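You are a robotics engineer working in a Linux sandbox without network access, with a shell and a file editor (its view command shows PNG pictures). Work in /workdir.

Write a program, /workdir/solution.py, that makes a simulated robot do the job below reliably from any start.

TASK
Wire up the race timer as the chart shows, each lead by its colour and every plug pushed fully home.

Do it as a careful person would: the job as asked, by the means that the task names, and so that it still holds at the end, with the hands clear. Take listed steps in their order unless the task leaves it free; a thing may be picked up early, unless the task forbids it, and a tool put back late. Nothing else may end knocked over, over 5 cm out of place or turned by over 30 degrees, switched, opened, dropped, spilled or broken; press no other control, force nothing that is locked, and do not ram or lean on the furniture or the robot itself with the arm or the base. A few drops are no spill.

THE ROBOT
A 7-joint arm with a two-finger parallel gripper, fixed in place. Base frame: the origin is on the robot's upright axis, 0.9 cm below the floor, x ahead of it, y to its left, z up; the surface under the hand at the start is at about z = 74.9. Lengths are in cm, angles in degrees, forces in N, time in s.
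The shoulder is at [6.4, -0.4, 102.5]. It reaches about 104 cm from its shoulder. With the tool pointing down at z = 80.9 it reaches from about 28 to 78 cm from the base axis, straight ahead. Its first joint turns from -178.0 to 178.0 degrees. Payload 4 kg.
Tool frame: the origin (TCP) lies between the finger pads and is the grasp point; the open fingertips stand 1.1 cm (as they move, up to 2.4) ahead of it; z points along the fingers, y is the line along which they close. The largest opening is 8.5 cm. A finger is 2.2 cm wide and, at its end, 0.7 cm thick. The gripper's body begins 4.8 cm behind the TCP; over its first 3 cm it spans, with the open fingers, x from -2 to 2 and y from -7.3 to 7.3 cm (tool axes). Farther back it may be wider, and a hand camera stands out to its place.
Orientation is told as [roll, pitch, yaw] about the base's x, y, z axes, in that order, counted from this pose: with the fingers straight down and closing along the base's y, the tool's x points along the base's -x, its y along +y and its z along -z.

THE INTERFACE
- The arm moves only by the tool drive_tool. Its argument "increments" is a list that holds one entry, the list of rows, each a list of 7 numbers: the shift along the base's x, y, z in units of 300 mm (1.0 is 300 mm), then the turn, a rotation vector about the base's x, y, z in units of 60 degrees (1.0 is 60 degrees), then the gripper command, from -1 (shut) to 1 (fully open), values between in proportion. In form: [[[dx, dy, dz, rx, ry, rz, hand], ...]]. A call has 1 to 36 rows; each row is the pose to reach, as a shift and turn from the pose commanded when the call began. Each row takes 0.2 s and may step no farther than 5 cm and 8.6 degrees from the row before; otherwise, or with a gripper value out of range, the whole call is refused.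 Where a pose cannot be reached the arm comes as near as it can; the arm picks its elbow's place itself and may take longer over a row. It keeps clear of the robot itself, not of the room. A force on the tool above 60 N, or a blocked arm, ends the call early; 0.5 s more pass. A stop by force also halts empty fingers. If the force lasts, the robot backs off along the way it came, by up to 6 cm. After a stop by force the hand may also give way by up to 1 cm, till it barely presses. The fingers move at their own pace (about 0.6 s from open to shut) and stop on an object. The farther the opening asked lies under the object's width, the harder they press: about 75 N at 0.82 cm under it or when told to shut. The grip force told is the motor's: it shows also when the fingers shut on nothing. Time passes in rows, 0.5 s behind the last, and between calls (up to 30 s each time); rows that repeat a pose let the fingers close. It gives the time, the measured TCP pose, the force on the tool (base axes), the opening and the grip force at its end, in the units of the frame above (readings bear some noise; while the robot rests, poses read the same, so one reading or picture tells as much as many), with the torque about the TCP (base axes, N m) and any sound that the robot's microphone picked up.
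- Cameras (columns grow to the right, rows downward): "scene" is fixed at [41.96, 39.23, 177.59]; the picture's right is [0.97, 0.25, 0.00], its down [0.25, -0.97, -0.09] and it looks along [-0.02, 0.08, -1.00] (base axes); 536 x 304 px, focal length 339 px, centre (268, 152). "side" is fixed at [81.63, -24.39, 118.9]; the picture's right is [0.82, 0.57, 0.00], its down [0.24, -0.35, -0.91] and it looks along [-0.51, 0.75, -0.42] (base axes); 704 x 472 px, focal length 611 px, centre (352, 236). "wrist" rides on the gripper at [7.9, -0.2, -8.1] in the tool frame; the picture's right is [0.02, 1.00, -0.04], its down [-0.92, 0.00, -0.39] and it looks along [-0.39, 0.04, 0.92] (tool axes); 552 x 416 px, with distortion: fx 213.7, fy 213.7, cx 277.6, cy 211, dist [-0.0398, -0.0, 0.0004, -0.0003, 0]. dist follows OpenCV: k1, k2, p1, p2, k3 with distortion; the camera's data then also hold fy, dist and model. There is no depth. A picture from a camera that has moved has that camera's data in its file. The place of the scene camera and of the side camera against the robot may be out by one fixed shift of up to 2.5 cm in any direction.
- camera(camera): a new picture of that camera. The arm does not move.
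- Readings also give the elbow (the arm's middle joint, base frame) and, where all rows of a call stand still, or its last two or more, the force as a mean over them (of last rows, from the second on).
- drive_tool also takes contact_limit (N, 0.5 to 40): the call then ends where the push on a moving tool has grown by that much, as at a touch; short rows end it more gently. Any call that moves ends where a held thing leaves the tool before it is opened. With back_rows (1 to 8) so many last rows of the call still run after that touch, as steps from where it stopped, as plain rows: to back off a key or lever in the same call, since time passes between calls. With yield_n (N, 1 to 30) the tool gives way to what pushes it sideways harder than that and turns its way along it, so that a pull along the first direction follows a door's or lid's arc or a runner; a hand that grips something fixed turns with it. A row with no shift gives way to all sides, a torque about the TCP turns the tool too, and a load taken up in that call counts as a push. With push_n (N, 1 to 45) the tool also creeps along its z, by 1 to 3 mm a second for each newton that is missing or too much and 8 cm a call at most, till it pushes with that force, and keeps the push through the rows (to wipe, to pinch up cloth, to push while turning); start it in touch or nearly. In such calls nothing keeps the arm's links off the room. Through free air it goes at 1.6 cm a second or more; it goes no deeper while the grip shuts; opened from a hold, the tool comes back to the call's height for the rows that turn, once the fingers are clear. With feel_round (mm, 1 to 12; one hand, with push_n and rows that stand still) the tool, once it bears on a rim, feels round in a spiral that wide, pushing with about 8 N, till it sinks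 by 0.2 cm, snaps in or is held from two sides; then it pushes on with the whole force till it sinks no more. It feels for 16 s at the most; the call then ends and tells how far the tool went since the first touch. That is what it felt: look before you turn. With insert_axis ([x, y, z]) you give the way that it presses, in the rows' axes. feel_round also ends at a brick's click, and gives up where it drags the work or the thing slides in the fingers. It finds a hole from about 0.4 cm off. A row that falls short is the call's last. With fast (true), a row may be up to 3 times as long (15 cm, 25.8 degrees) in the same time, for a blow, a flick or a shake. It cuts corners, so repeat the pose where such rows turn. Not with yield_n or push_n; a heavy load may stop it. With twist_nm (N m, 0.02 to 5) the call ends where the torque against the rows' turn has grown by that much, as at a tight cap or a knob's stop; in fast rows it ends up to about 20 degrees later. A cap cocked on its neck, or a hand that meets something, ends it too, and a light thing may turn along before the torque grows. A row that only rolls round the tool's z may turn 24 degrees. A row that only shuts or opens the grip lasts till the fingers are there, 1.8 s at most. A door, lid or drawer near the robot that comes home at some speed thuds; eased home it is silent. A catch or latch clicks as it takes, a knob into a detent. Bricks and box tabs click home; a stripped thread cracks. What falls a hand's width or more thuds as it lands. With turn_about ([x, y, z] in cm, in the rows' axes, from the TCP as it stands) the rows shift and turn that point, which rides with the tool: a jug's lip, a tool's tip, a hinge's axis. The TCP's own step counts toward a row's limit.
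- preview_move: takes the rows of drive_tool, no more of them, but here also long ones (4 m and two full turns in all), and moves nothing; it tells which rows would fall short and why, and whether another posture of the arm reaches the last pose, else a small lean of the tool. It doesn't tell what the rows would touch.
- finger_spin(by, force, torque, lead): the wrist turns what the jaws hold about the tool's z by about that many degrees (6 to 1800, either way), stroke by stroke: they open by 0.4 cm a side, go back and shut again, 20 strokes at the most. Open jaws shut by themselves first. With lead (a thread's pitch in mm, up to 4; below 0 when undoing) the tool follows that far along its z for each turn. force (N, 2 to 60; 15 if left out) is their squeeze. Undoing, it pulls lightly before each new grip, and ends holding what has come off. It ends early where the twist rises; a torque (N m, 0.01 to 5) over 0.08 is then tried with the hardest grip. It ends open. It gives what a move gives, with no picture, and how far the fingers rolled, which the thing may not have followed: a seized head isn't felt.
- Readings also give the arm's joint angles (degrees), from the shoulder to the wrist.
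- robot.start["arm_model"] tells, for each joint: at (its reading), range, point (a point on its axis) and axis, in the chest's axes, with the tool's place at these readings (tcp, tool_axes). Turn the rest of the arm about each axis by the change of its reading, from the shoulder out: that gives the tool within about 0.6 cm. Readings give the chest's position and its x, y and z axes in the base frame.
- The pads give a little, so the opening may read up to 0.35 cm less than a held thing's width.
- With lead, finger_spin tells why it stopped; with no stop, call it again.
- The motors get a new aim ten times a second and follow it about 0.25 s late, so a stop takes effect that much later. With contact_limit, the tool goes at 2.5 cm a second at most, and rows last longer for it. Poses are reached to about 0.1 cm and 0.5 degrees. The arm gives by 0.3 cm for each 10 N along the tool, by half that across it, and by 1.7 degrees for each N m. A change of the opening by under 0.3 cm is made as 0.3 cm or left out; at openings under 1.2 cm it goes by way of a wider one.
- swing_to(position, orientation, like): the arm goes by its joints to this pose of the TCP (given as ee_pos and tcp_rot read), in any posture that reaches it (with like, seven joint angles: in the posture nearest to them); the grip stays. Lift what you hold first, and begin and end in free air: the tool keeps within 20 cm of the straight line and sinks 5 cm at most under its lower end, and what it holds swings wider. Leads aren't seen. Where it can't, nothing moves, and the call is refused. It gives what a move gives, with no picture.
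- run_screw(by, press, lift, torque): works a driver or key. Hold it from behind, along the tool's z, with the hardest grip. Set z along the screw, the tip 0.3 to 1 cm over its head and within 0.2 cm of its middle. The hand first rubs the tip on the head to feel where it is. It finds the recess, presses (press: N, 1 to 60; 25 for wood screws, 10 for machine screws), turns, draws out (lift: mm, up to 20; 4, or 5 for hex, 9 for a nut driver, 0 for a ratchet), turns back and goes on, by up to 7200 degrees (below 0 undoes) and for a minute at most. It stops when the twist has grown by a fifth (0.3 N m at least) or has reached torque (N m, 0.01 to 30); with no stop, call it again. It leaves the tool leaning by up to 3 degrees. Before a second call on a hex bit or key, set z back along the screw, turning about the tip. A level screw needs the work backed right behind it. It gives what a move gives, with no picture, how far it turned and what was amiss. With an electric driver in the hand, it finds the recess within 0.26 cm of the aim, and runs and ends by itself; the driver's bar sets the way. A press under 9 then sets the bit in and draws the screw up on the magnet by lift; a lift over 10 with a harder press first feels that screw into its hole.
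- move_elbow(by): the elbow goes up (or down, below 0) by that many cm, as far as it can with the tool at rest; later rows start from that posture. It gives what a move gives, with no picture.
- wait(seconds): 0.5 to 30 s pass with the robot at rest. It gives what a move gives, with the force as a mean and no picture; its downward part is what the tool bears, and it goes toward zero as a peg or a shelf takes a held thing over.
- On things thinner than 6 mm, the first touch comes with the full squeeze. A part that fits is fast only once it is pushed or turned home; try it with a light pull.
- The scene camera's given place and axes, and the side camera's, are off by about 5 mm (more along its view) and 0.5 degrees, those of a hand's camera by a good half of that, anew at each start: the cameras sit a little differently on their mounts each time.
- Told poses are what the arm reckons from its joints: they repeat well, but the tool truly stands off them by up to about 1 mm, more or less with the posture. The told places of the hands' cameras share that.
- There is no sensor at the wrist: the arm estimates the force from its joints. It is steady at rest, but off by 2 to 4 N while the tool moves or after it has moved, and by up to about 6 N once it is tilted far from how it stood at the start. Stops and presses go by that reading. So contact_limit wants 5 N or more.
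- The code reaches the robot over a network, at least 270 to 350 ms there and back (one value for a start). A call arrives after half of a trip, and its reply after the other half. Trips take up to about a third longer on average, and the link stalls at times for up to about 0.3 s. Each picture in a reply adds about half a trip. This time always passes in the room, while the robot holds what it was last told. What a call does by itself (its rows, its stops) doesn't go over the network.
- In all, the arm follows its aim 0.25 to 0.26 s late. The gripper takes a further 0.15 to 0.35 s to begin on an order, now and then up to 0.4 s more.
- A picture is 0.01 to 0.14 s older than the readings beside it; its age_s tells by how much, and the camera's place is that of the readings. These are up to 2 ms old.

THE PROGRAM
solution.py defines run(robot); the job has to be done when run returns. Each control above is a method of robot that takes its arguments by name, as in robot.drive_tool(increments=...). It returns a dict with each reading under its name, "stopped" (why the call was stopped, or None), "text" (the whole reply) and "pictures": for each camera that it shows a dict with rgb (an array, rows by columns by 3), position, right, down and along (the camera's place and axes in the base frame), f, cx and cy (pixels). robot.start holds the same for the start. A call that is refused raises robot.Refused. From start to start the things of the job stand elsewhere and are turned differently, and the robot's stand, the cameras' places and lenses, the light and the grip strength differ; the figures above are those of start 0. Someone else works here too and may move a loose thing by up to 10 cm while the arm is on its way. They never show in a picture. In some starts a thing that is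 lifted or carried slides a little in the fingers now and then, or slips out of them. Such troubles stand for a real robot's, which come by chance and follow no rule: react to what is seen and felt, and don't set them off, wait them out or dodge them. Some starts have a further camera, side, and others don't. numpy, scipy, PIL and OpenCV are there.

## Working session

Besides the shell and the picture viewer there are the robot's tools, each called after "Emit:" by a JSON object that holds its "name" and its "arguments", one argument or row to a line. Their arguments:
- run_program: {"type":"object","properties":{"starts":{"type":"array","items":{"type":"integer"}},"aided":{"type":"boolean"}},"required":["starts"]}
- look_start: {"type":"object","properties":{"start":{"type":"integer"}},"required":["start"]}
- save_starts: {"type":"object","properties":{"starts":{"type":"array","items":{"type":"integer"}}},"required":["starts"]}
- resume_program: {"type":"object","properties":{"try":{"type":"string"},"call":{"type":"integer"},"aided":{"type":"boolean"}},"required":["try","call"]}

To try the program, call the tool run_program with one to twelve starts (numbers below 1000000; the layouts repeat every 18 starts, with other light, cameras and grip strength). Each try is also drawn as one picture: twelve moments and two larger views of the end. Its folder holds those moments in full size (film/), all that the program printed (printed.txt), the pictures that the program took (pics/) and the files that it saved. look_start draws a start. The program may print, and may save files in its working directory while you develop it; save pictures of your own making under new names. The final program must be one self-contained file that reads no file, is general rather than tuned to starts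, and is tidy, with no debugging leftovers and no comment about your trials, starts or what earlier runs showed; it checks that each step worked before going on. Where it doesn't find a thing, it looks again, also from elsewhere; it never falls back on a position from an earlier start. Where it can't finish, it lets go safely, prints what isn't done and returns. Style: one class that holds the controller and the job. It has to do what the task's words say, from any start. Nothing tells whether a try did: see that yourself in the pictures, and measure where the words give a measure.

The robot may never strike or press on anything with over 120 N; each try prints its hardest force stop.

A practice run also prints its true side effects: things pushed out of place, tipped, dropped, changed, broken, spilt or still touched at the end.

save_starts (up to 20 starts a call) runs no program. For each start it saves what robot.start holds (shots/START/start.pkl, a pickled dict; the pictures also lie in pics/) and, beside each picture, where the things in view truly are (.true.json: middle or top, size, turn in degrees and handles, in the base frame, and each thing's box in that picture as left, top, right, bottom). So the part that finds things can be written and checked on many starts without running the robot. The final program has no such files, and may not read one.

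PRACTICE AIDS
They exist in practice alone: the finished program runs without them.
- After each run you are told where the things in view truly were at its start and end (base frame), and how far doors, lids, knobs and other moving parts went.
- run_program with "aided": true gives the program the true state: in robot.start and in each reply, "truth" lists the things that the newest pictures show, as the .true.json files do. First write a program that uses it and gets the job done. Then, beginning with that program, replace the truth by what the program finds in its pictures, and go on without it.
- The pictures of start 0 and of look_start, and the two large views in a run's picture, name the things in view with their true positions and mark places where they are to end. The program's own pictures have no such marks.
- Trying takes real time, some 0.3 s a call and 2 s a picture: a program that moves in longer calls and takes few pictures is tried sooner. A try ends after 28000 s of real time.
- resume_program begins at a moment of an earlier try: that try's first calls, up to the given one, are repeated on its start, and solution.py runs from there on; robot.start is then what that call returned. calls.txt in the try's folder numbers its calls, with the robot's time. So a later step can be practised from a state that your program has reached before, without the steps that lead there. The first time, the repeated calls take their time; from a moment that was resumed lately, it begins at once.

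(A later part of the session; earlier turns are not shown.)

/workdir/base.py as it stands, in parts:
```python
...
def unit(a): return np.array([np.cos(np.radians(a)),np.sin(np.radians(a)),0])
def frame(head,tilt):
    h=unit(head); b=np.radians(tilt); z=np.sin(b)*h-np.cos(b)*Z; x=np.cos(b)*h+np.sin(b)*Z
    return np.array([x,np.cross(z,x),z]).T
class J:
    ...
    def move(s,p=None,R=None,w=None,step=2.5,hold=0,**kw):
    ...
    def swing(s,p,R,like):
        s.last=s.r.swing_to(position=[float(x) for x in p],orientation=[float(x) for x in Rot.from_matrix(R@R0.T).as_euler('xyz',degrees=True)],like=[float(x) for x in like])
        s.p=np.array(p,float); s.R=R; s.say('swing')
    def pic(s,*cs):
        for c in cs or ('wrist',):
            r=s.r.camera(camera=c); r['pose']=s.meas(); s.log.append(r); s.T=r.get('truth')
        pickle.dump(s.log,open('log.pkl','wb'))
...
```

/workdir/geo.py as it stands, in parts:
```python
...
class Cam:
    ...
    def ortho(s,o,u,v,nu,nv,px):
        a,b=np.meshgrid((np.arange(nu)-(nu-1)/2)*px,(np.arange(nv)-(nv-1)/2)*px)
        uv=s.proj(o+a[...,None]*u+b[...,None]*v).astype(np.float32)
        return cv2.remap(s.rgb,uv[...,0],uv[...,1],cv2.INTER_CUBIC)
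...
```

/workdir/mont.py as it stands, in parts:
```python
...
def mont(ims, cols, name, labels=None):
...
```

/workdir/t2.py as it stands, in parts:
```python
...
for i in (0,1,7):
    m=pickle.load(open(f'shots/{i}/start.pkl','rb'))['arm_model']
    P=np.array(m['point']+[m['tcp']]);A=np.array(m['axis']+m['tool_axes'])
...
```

View /workdir/v/a.png

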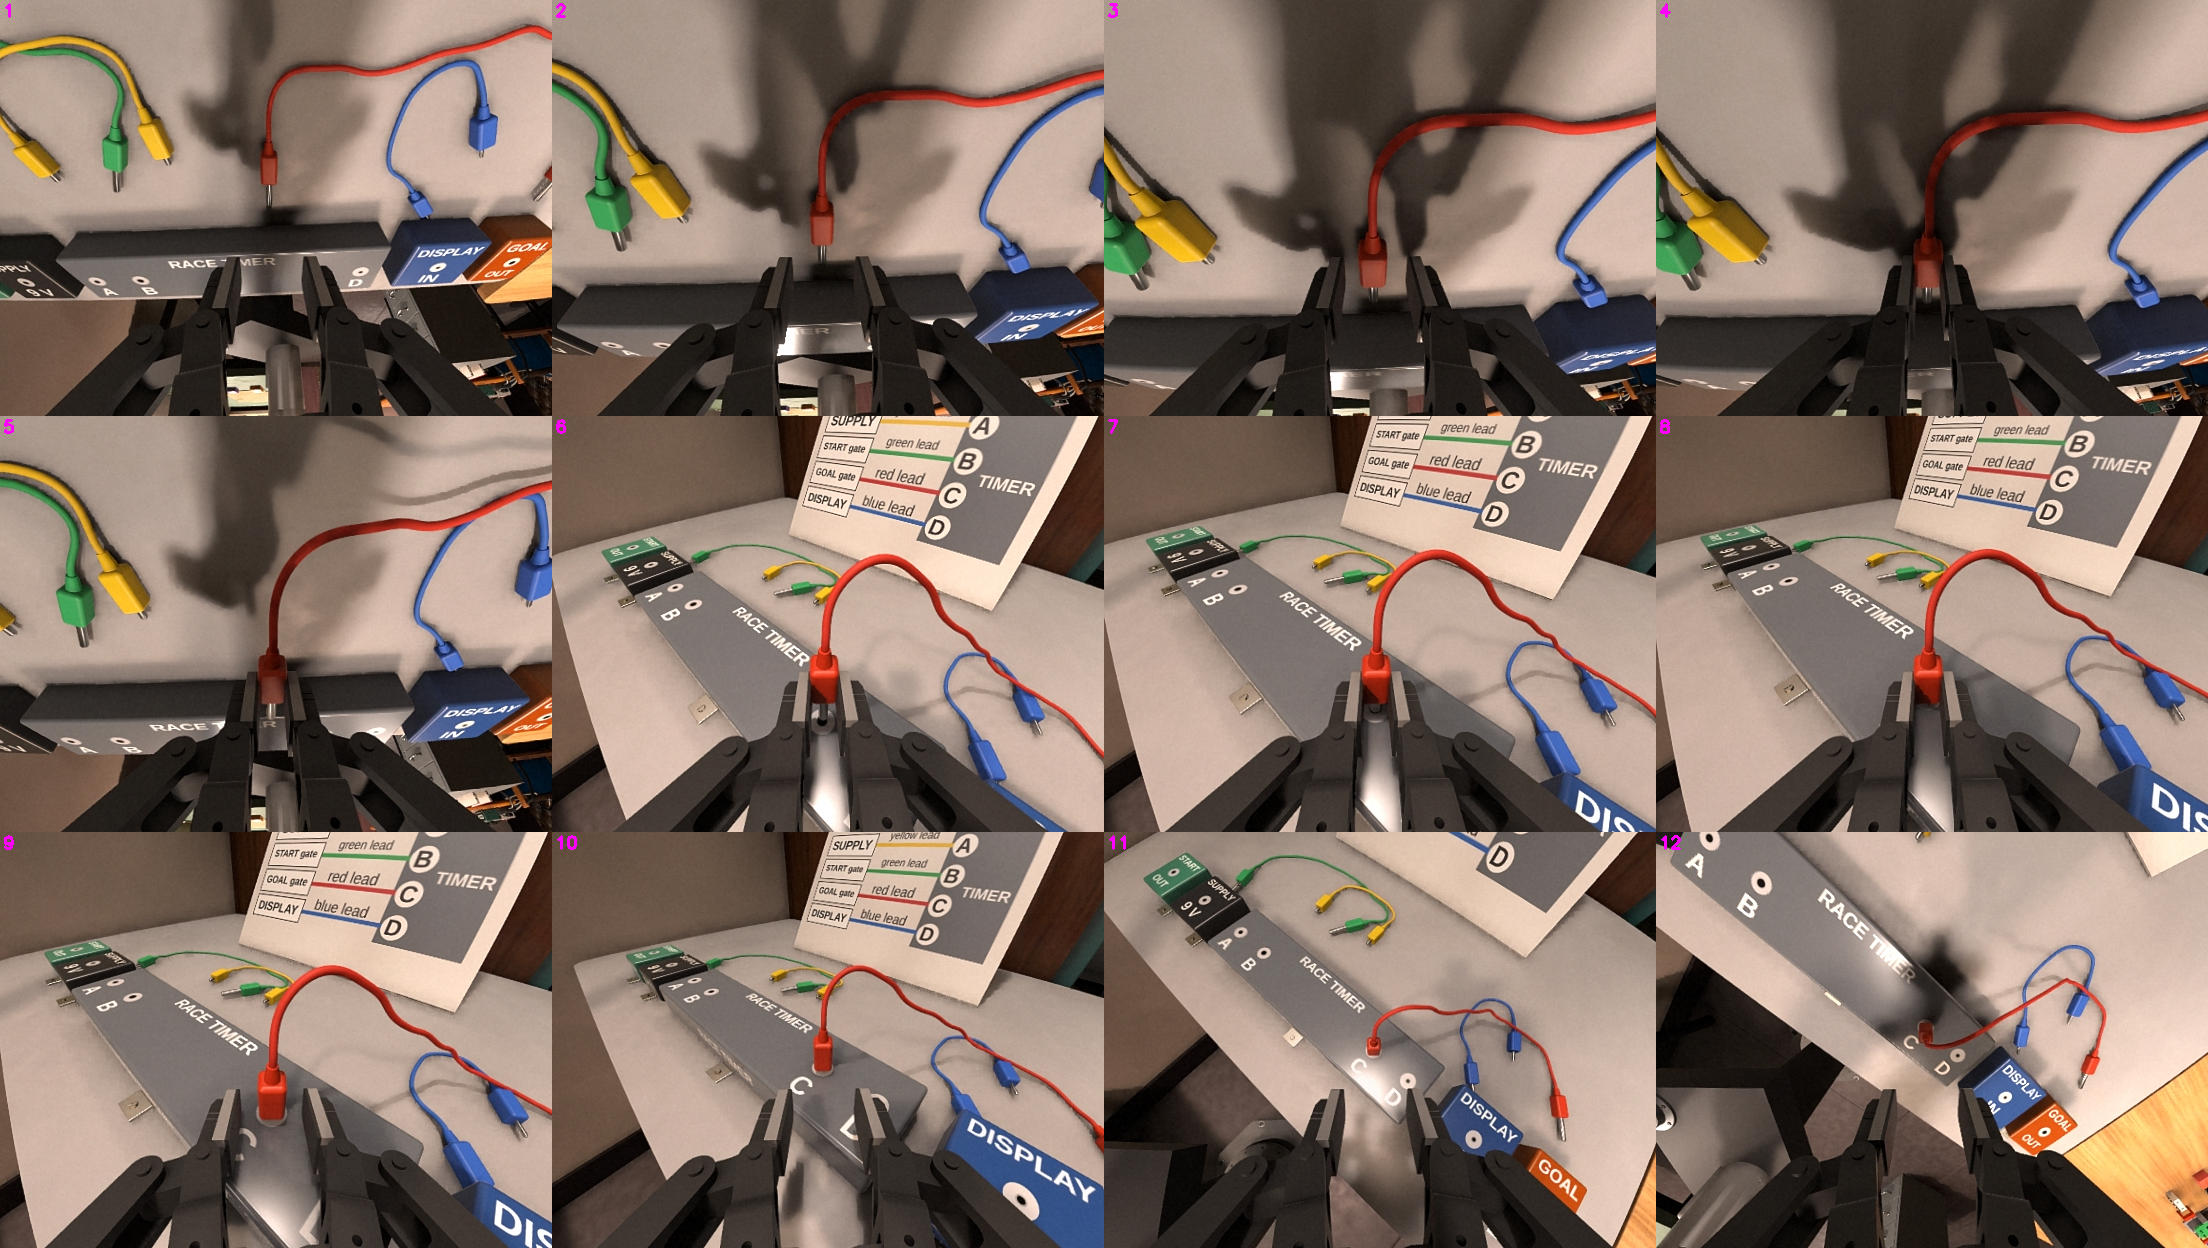

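View /workdir/v/c.png

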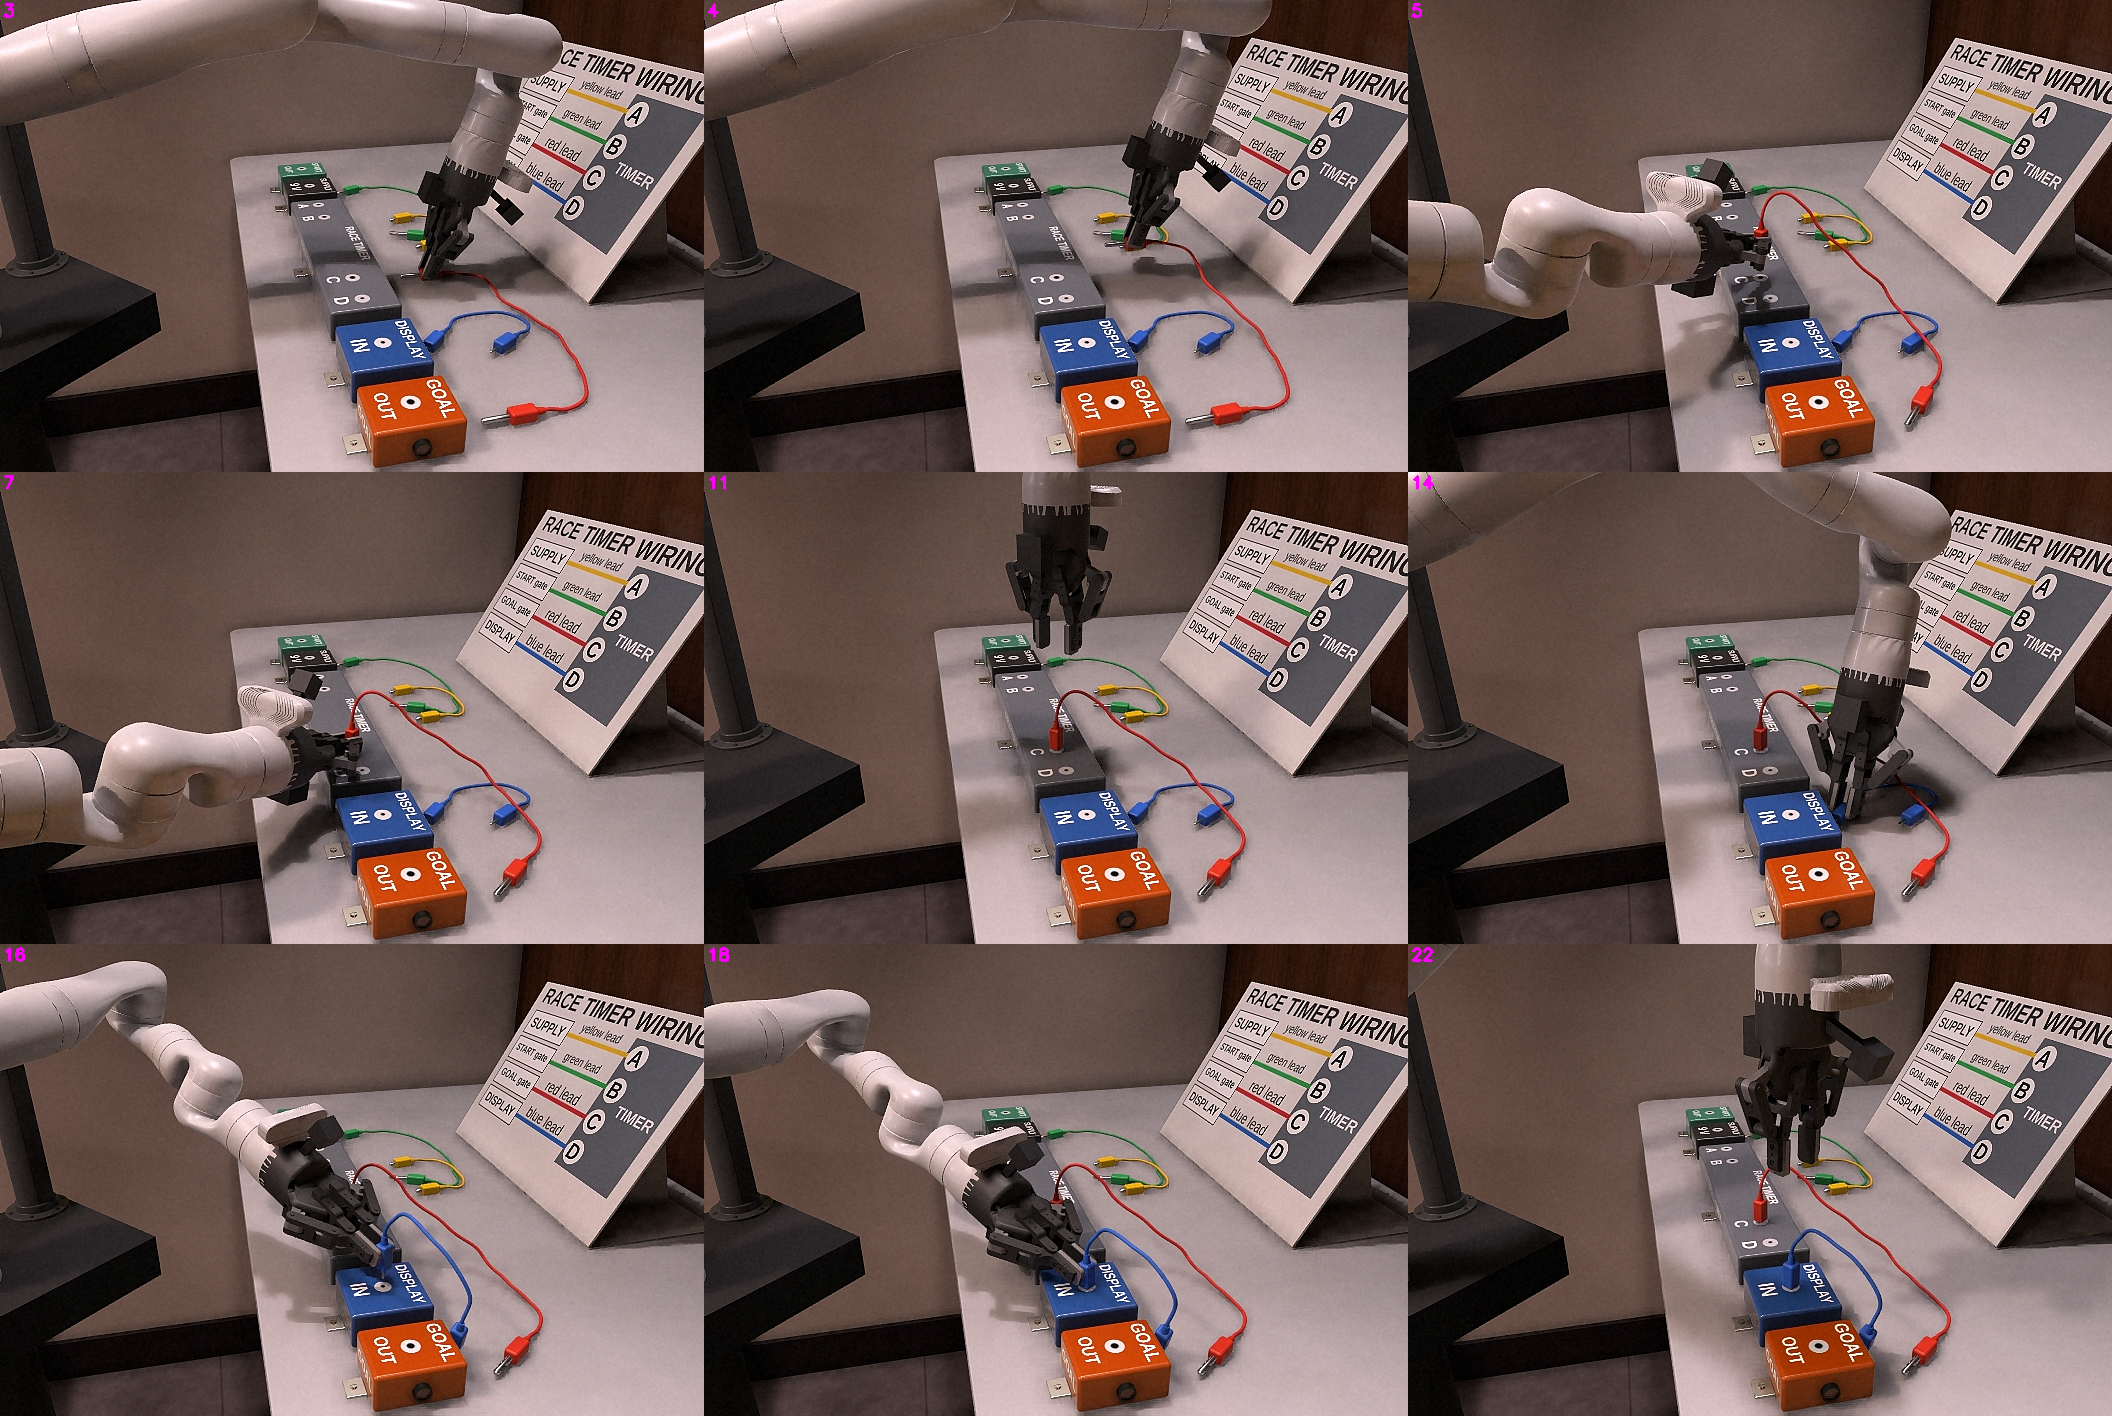

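```bash
cd /workdir; cat > kin.py <<'E'
def rz(a):
    c,s=np.cos(a),np.sin(a); return np.array([[c,-s,0],[s,c,0],[0,0,1]])
def ry(a):
    c,s=np.cos(a),np.sin(a); return np.array([[c,0,s],[0,1,0],[-s,0,c]])
def ik(p,R,q3=0):
    q3=np.radians(q3); d=np.array(p)-R[:,2]*30.95-[6,0,102.49]
    a,b,e,f=42.076,31.43,-1.175,1.29
    A=2*a*b; B=-2*e*b*np.sin(q3); C=d@d-(a*a+b*b+e*e+f*f+2*e*f*np.cos(q3))
    q4=np.arctan2(B,A)+np.arccos(C/np.hypot(A,B))
    w=np.array([0,e,a])+rz(-q3)@[b*np.sin(q4),f,b*np.cos(q4)]
    q2=np.arccos(d[2]/np.hypot(w[0],w[2]))-np.arctan2(w[0],w[2])
    w2=ry(q2)@w; q1=np.arctan2(d[1],d[0])-np.arctan2(w2[1],w2[0])
    M=(rz(q1)@ry(q2)@rz(-q3)@ry(q4)).T@R@rz(np.pi)
    sols=[]
    for sg in (1,-1):
        sols.append(np.degrees([q1,q2,q3,q4,-np.arctan2(sg*M[1,2],sg*M[0,2]),sg*np.arccos(M[2,2]),-np.arctan2(sg*M[2,1],-sg*M[2,0])]))
    return min(sols,key=lambda q:abs(q[4]))
E
cat > exp.py <<'E'
def run(robot):
    j=J(robot)
    def go(p,R,q3=0):
        q=ik(p,R,q3); print('want',q); t=time.time()
        try: j.swing(p,R,q)
        except robot.Refused as e: print('REFUSED',e)
        print('  real %.1f'%(time.time()-t))
    go([58,10,92],frame(34,0)); j.move(w=3,hold=3); j.pic('side','wrist')
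    go([58,10,92],frame(-56,-25));j.pic('side'); j.move(w=1.5,hold=3); j.pic('side')
    go([58,10,92],frame(124,25));j.pic('side')
    go([58,10,92],frame(120,25))
    go([58,10,93],frame(120,25))
    go([58,10,93],frame(120,25),20)
    go([67,18,100],Rot.from_rotvec(unit(34)*np.radians(25)).as_matrix()@frame(34,90));j.pic('side')
    go([58,10,92],Rot.from_rotvec(unit(34)*np.radians(-25)).as_matrix()@frame(34,0));j.pic('side')
    go([58,10,92],frame(-56,25));j.pic('side')
    go([16,36,100],frame(60,-10));j.pic('wrist')
    go([8,38,100],frame(60,-10));j.pic('wrist')
    go([20,28,110],frame(30,-10));j.pic('wrist')
    go([34,40,90],frame(45,0))
    go([34,40,84],frame(45,0))
    go([34,40,82.6],frame(45,0))
    go([34,40,90],frame(45,0))
    go([42,33,84],frame(45,70));j.pic('side','scene')
    go([39,30,84],frame(45,70));j.pic('side','scene')
    go([42,33,84],frame(0,70));j.pic('side','scene')
    go([42,33,84],frame(0,70),30);j.pic('side','scene')
E
cat base.py kin.py exp.py > solution.py
```

```text
(no output)
```

Emit:
{"name": "run_program", "arguments": {
  "starts": [0],
  "aided": true
}}

```text
start 0: the program ran to its end; ended at 91 s after 41 calls; force stops 0; side effects: none; picture: runs/004_start0/film.png
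truly, at the start (base frame, cm): yellow timer lead middle [41.4, 62.5, 75.4]; yellow plug middle [33.5, 61.2, 75.7], turned -32.0 degrees; yellow plug middle [42.6, 54.3, 75.7], turned -38.0 degrees; green timer lead middle [33.8, 68.5, 75.2]; green plug middle [17.8, 66.8, 75.7], turned -24.0 degrees; green plug middle [38.0, 55.9, 75.7], turned -70.0 degrees; red timer lead middle [63.4, 40.7, 75.4]; red plug middle [68.0, 24.0, 75.7], turned -41.0 degrees; red plug middle [46.3, 45.2, 75.7], turned -46.0 degrees; blue timer lead middle [58.9, 39.5, 75.3]; blue plug middle [62.5, 35.3, 75.7], turned -13.0 degrees; blue plug middle [55.4, 30.9, 75.7], turned -1.0 degrees
truly, at the end (base frame, cm): yellow timer lead middle [41.4, 62.5, 75.4]; yellow plug middle [33.5, 61.2, 75.7], turned -32.0 degrees; yellow plug middle [42.6, 54.3, 75.7], turned -38.0 degrees; green timer lead middle [33.8, 68.5, 75.2]; green plug middle [17.8, 66.8, 75.7], turned -24.0 degrees; green plug middle [38.0, 55.9, 75.7], turned -70.0 degrees; red timer lead middle [63.4, 40.7, 75.4]; red plug middle [68.0, 24.0, 75.7], turned -41.0 degrees; red plug middle [46.3, 45.2, 75.7], turned -46.0 degrees; blue timer lead middle [58.9, 39.5, 75.3]; blue plug middle [62.5, 35.3, 75.7], turned -13.0 degrees; blue plug middle [55.4, 30.9, 75.7], turned -1.0 degrees; wiring chart middle [58.1, 73.4, 89.2], turned -42.0 degrees
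29.6, 55.6, -97.7] {}
  real 3.1
want [ 72.51  18.69   0.    93.49  -2.21  77.59 -11.85]
swing t 63.3 cmd [ 16.  36. 100.] pos [15.97, 36.0, 100.01] drot [ 0.  -0.  -0.3] F [0.0, -0.1, 0.3] T [-0.05, -0.06, -0.11] g 1.52 0.1 q [70.7, 18.7, -2.5, 93.5, -1.5, 77.5, -13.0] {}
  real 2.9
want [ 83.58  19.1    0.    92.89  -4.08  77.22 -22.35]
swing t 65.4 cmd [  8.  38. 100.] pos [8.02, 38.02, 100.03] drot [ 0.04 -0.14  0.22] F [0.6, -1.2, -0.1] T [0.39, -0.05, 0.01] g 1.52 0.1 q [82.1, 19.2, -2.1, 92.8, -3.3, 77.2, -23.0] {}
  real 1.0
want [ 58.52   6.43   0.    90.55  -4.76  91.82 -28.31]
swing t 68.0 cmd [ 20.  28. 110.] pos [20.04, 27.91, 109.99] drot [ 0.36 -0.03 -0.15] F [0.3, -0.3, 0.4] T [-0.01, 0.03, -0.07] g 1.52 0.0 q [57.4, 6.2, -1.0, 90.9, -4.8, 91.5, -28.2] {}
  real 1.3
want [54.87 32.27  0.   90.73 -0.   57.   -9.87]
swing t 71.4 cmd [34. 40. 90.] pos [34.05, 39.98, 89.94] drot [-0.14  0.14 -0.3 ] F [0.2, -0.4, 0.3] T [0.01, -0.03, 0.1] g 1.52 0.0 q [53.4, 32.5, -2.2, 90.4, 1.3, 57.3, -11.2] {}
  real 1.6
want [54.87 37.25  0.   94.75 -0.   48.   -9.87]
swing t 72.9 cmd [34. 40. 84.] pos [34.0, 40.0, 83.96] drot [-0.14  0.14 -0.2 ] F [1.0, 0.0, 0.3] T [0.08, 0.14, 0.16] g 1.52 0.0 q [54.3, 37.4, -0.8, 94.5, 0.6, 48.3, -10.6] {}
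  real 0.8
want [54.87 38.56  0.   95.47 -0.   45.98 -9.87]
swing t 74.0 cmd [34.  40.  82.6] pos [33.99, 39.99, 82.58] drot [-0.07  0.07 -0.2 ] F [-0.1, -0.7, 1.6] T [0.2, -0.07, 0.09] g 1.52 0.1 q [54.3, 38.6, -0.8, 95.3, 0.6, 46.2, -10.6] {}
  real 0.6
want [54.87 32.27  0.   90.73 -0.   57.   -9.87]
swing t 75.6 cmd [34. 40. 90.] pos [34.01, 40.03, 90.0] drot [-0.07  0.07 -0.2 ] F [0.3, -0.4, 0.1] T [0.07, -0.06, -0.1] g 1.52 0.2 q [54.1, 32.3, -1.2, 90.6, 0.7, 57.2, -10.7] {}
  real 1.0
want [  38.52   65.32    0.    150.54    6.32 -105.65    3.93]
REFUSED it found no way there; nothing moved
  real 0.2
want [  36.77   74.54    0.    157.99    9.13 -122.01    7.7 ]
REFUSED it found no way there; nothing moved
  real 0.3
want [ 77.97  56.04   0.   126.12 -77.21 -70.46  -2.24]
swing t 86.0 cmd [42. 33. 84.] pos [42.04, 32.96, 84.03] drot [-0.   0.3  0.1] F [-2.9, -2.8, -4.7] T [0.45, -0.66, 0.18] g 1.52 0.0 q [77.6, 55.7, -0.2, 126.4, -76.8, -70.3, -2.2] {}
  real 4.2
want [100.15  60.18  30.   126.92 -78.7  -45.04  -8.43]
swing t 89.4 cmd [42. 33. 84.] pos [41.98, 33.0, 83.99] drot [-0.17 -0.   -0.27] F [-1.3, -1.8, -4.8] T [0.46, -0.55, 0.01] g 1.52 0.1 q [99.9, 60.0, 29.6, 126.8, -79.2, -45.4, -7.8] {}
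  real 1.4
```

Emit:
{"name": "save_starts", "arguments": {
  "starts": [20,21,22,23,24,25,26,27,28,29,30,31,32,33,34,35,500001,712345,999990,31337]
}}

```text
shots/20: start.pkl, pics/000_scene.true.json, pics/000_wrist.true.json, pics/000_side.true.json
shots/21: start.pkl, pics/000_scene.true.json, pics/000_wrist.true.json, pics/000_side.true.json
shots/22: start.pkl, pics/000_scene.true.json, pics/000_wrist.true.json, pics/000_side.true.json
shots/23: start.pkl, pics/000_scene.true.json, pics/000_wrist.true.json, pics/000_side.true.json
shots/24: start.pkl, pics/000_scene.true.json, pics/000_wrist.true.json, pics/000_side.true.json
shots/25: start.pkl, pics/000_scene.true.json, pics/000_wrist.true.json, pics/000_side.true.json
shots/26: start.pkl, pics/000_scene.true.json, pics/000_wrist.true.json, pics/000_side.true.json
shots/27: start.pkl, pics/000_scene.true.json, pics/000_wrist.true.json, pics/000_side.true.json
shots/28: start.pkl, pics/000_scene.true.json, pics/000_wrist.true.json, pics/000_side.true.json
shots/29: start.pkl, pics/000_scene.true.json, pics/000_wrist.true.json, pics/000_side.true.json
shots/30: start.pkl, pics/000_scene.true.json, pics/000_wrist.true.json, pics/000_side.true.json
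shots/31: start.pkl, pics/000_scene.true.json, pics/000_wrist.true.json, pics/000_side.true.json
shots/32: start.pkl, pics/000_scene.true.json, pics/000_wrist.true.json, pics/000_side.true.json
shots/33: start.pkl, pics/000_scene.true.json, pics/000_wrist.true.json, pics/000_side.true.json
shots/34: start.pkl, pics/000_scene.true.json, pics/000_wrist.true.json, pics/000_side.true.json
shots/35: start.pkl, pics/000_scene.true.json, pics/000_wrist.true.json, pics/000_side.true.json
shots/500001: start.pkl, pics/000_scene.true.json, pics/000_wrist.true.json, pics/000_side.true.json
shots/712345: start.pkl, pics/000_scene.true.json, pics/000_wrist.true.json, pics/000_side.true.json
shots/999990: start.pkl, pics/000_scene.true.json, pics/000_wrist.true.json, pics/000_side.true.json
shots/31337: start.pkl, pics/000_scene.true.json, pics/000_wrist.true.json, pics/000_side.true.json
```

```bash
cd /workdir; head -32 runs/004_start0/printed.txt | sed 's/ pos .* q / q /'; cat > t3.py <<'E'
from geo import *; from mont import mont
L=pickle.load(open('runs/004_start0/log.pkl','rb'))
S=[r for r in L if 'side' in r['pictures']]
ims=[]
for k in (6,0,3,2):
    r=S[k]; c=Cam(r['pictures']['side']); p,R=r['pose']; d=R.T@(p-c.o); print(d/np.linalg.norm(d))
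    ax=0 if abs(d[1])>abs(d[0]) else 1
    im=c.ortho(p-R[:,2]*9,R[:,ax],R[:,2],800,1000,0.03); im=(255*(im/255.)**.5).astype(np.uint8)
    for a in range(-12,13,2): cv2.line(im,(int(400+a/.03),0),(int(400+a/.03),1000),(255,0,255) if a else (0,255,0))
    for a in range(-24,7,2): y=int(500+(a+9)/.03); cv2.line(im,(0,y),(800,y),(255,0,255) if a else (0,255,0)); cv2.putText(im,str(a),(0,y),0,.6,(255,255,0))
    ims.append(im)
mont([ims[1],ims[3]],2,'v/a.png')
mont([r['pictures']['side']['rgb'] for r in S[:7]]+[r['pictures']['wrist']['rgb'] for r in L if 'wrist' in r['pictures']][1:3],3,'v/b.png',range(9))
N=list(range(20,36))+[500001, 712345, 999990, 31337]
D=[pickle.load(open(f'shots/{i}/start.pkl','rb')) for i in N]
print([list(d['pictures']) for d in D])
mont([d['pictures']['scene']['rgb'] for d in D],4,f'v/scene.png',N)
E
python3 t3.py
```

```text
want [10.76 35.85  0.   79.89 -0.   64.27 23.24]
swing t 6.4 cmd [58. 10. 92.] q [11.2, 35.8, 0.9, 79.9, -0.7, 64.2, 24.0] {}
  real 3.4
move t 8.8 cmd [58. 10. 92.] q [11.3, 35.7, 1.0, 79.9, -0.7, 64.2, 23.7] {'mean force': [1.41, 0.13, 0.11], "joints allow a turn about the tool's z of": [240.0, -190.0]}
want [ -0.93  45.82   0.    66.16 -20.41  83.41 -49.94]
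swing t 14.6 cmd [58. 10. 92.] q [-0.8, 45.6, 0.3, 66.6, -20.7, 83.1, -49.8] {}
  real 2.8
move t 17.1 cmd [58. 10. 92.] q [-0.8, 45.6, 0.3, 66.6, -20.6, 83.1, -49.8] {'mean force': [0.16, -0.96, -0.14], "joints allow a turn about the tool's z of": [140.0, -270.0]}
want [ -0.93  45.82   0.    66.16 -20.41  83.41 130.06]
swing t 27.7 cmd [58. 10. 92.] q [-2.2, 45.7, -2.6, 66.5, -18.6, 82.5, 128.9] {}
  real 5.5
want [ -1.41  44.78   0.    68.28 -21.4   81.24 127.39]
swing t 29.4 cmd [58. 10. 92.] q [-1.5, 44.7, -0.3, 68.3, -21.0, 81.1, 127.0] {}
  real 0.8
want [ -1.41  44.22   0.    67.43 -21.33  82.55 126.87]
swing t 30.5 cmd [58. 10. 93.] q [-1.5, 44.0, -0.5, 67.6, -20.9, 82.2, 126.5] {}
  real 0.6
want [  8.46  44.85  20.    67.99 -33.45  86.87 135.17]
swing t 32.4 cmd [58. 10. 93.] q [6.7, 44.4, 16.3, 68.1, -31.1, 85.7, 133.7] {}
  real 1.1
want [  0.94  47.15   0.   124.62  33.34 -83.11 -29.51]
swing t 42.8 cmd [ 67.  18. 100.] q [-0.3, 47.0, -1.6, 124.6, 33.7, -82.1, -28.8] {}
  real 5.6
want [24.87 33.49  0.   90.4  30.27 55.87 -8.08]
swing t 51.3 cmd [58. 10. 92.] q [25.0, 33.3, 0.3, 90.6, 30.1, 55.6, -7.9] {}
  real 4.4
want [ 24.87  33.49   0.    90.4   30.27  55.87 -98.08]
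swing t 57.3 cmd [58. 10. 92.] q [25.6, 33.4, 1.1, 90.4, 29.6, 55.6, -97.7] {}
  real 3.1
want [ 72.51  18.69   0.    93.49  -2.21  77.59 -11.85]
swing t 63.3 cmd [ 16.  36. 100.] q [70.7, 18.7, -2.5, 93.5, -1.5, 77.5, -13.0] {}
  real 2.9
[-0.99077627  0.00787984  0.13527855]
[-0.00903533 -0.84087689  0.54115101]
[ 0.53675806 -0.00887803  0.84368949]
[-0.53480539  0.01091011  0.84490483]
[['scene', 'wrist', 'side'], ['scene', 'wrist', 'side'], ['scene', 'wrist', 'side'], ['scene', 'wrist', 'side'], ['scene', 'wrist', 'side'], ['scene', 'wrist', 'side'], ['scene', 'wrist', 'side'], ['scene', 'wrist', 'side'], ['scene', 'wrist', 'side'], ['scene', 'wrist', 'side'], ['scene', 'wrist', 'side'], ['scene', 'wrist', 'side'], ['scene', 'wrist', 'side'], ['scene', 'wrist', 'side'], ['scene', 'wrist', 'side'], ['scene', 'wrist', 'side'], ['scene', 'wrist', 'side'], ['scene', 'wrist', 'side'], ['scene', 'wrist', 'side'], ['scene', 'wrist', 'side']]
```

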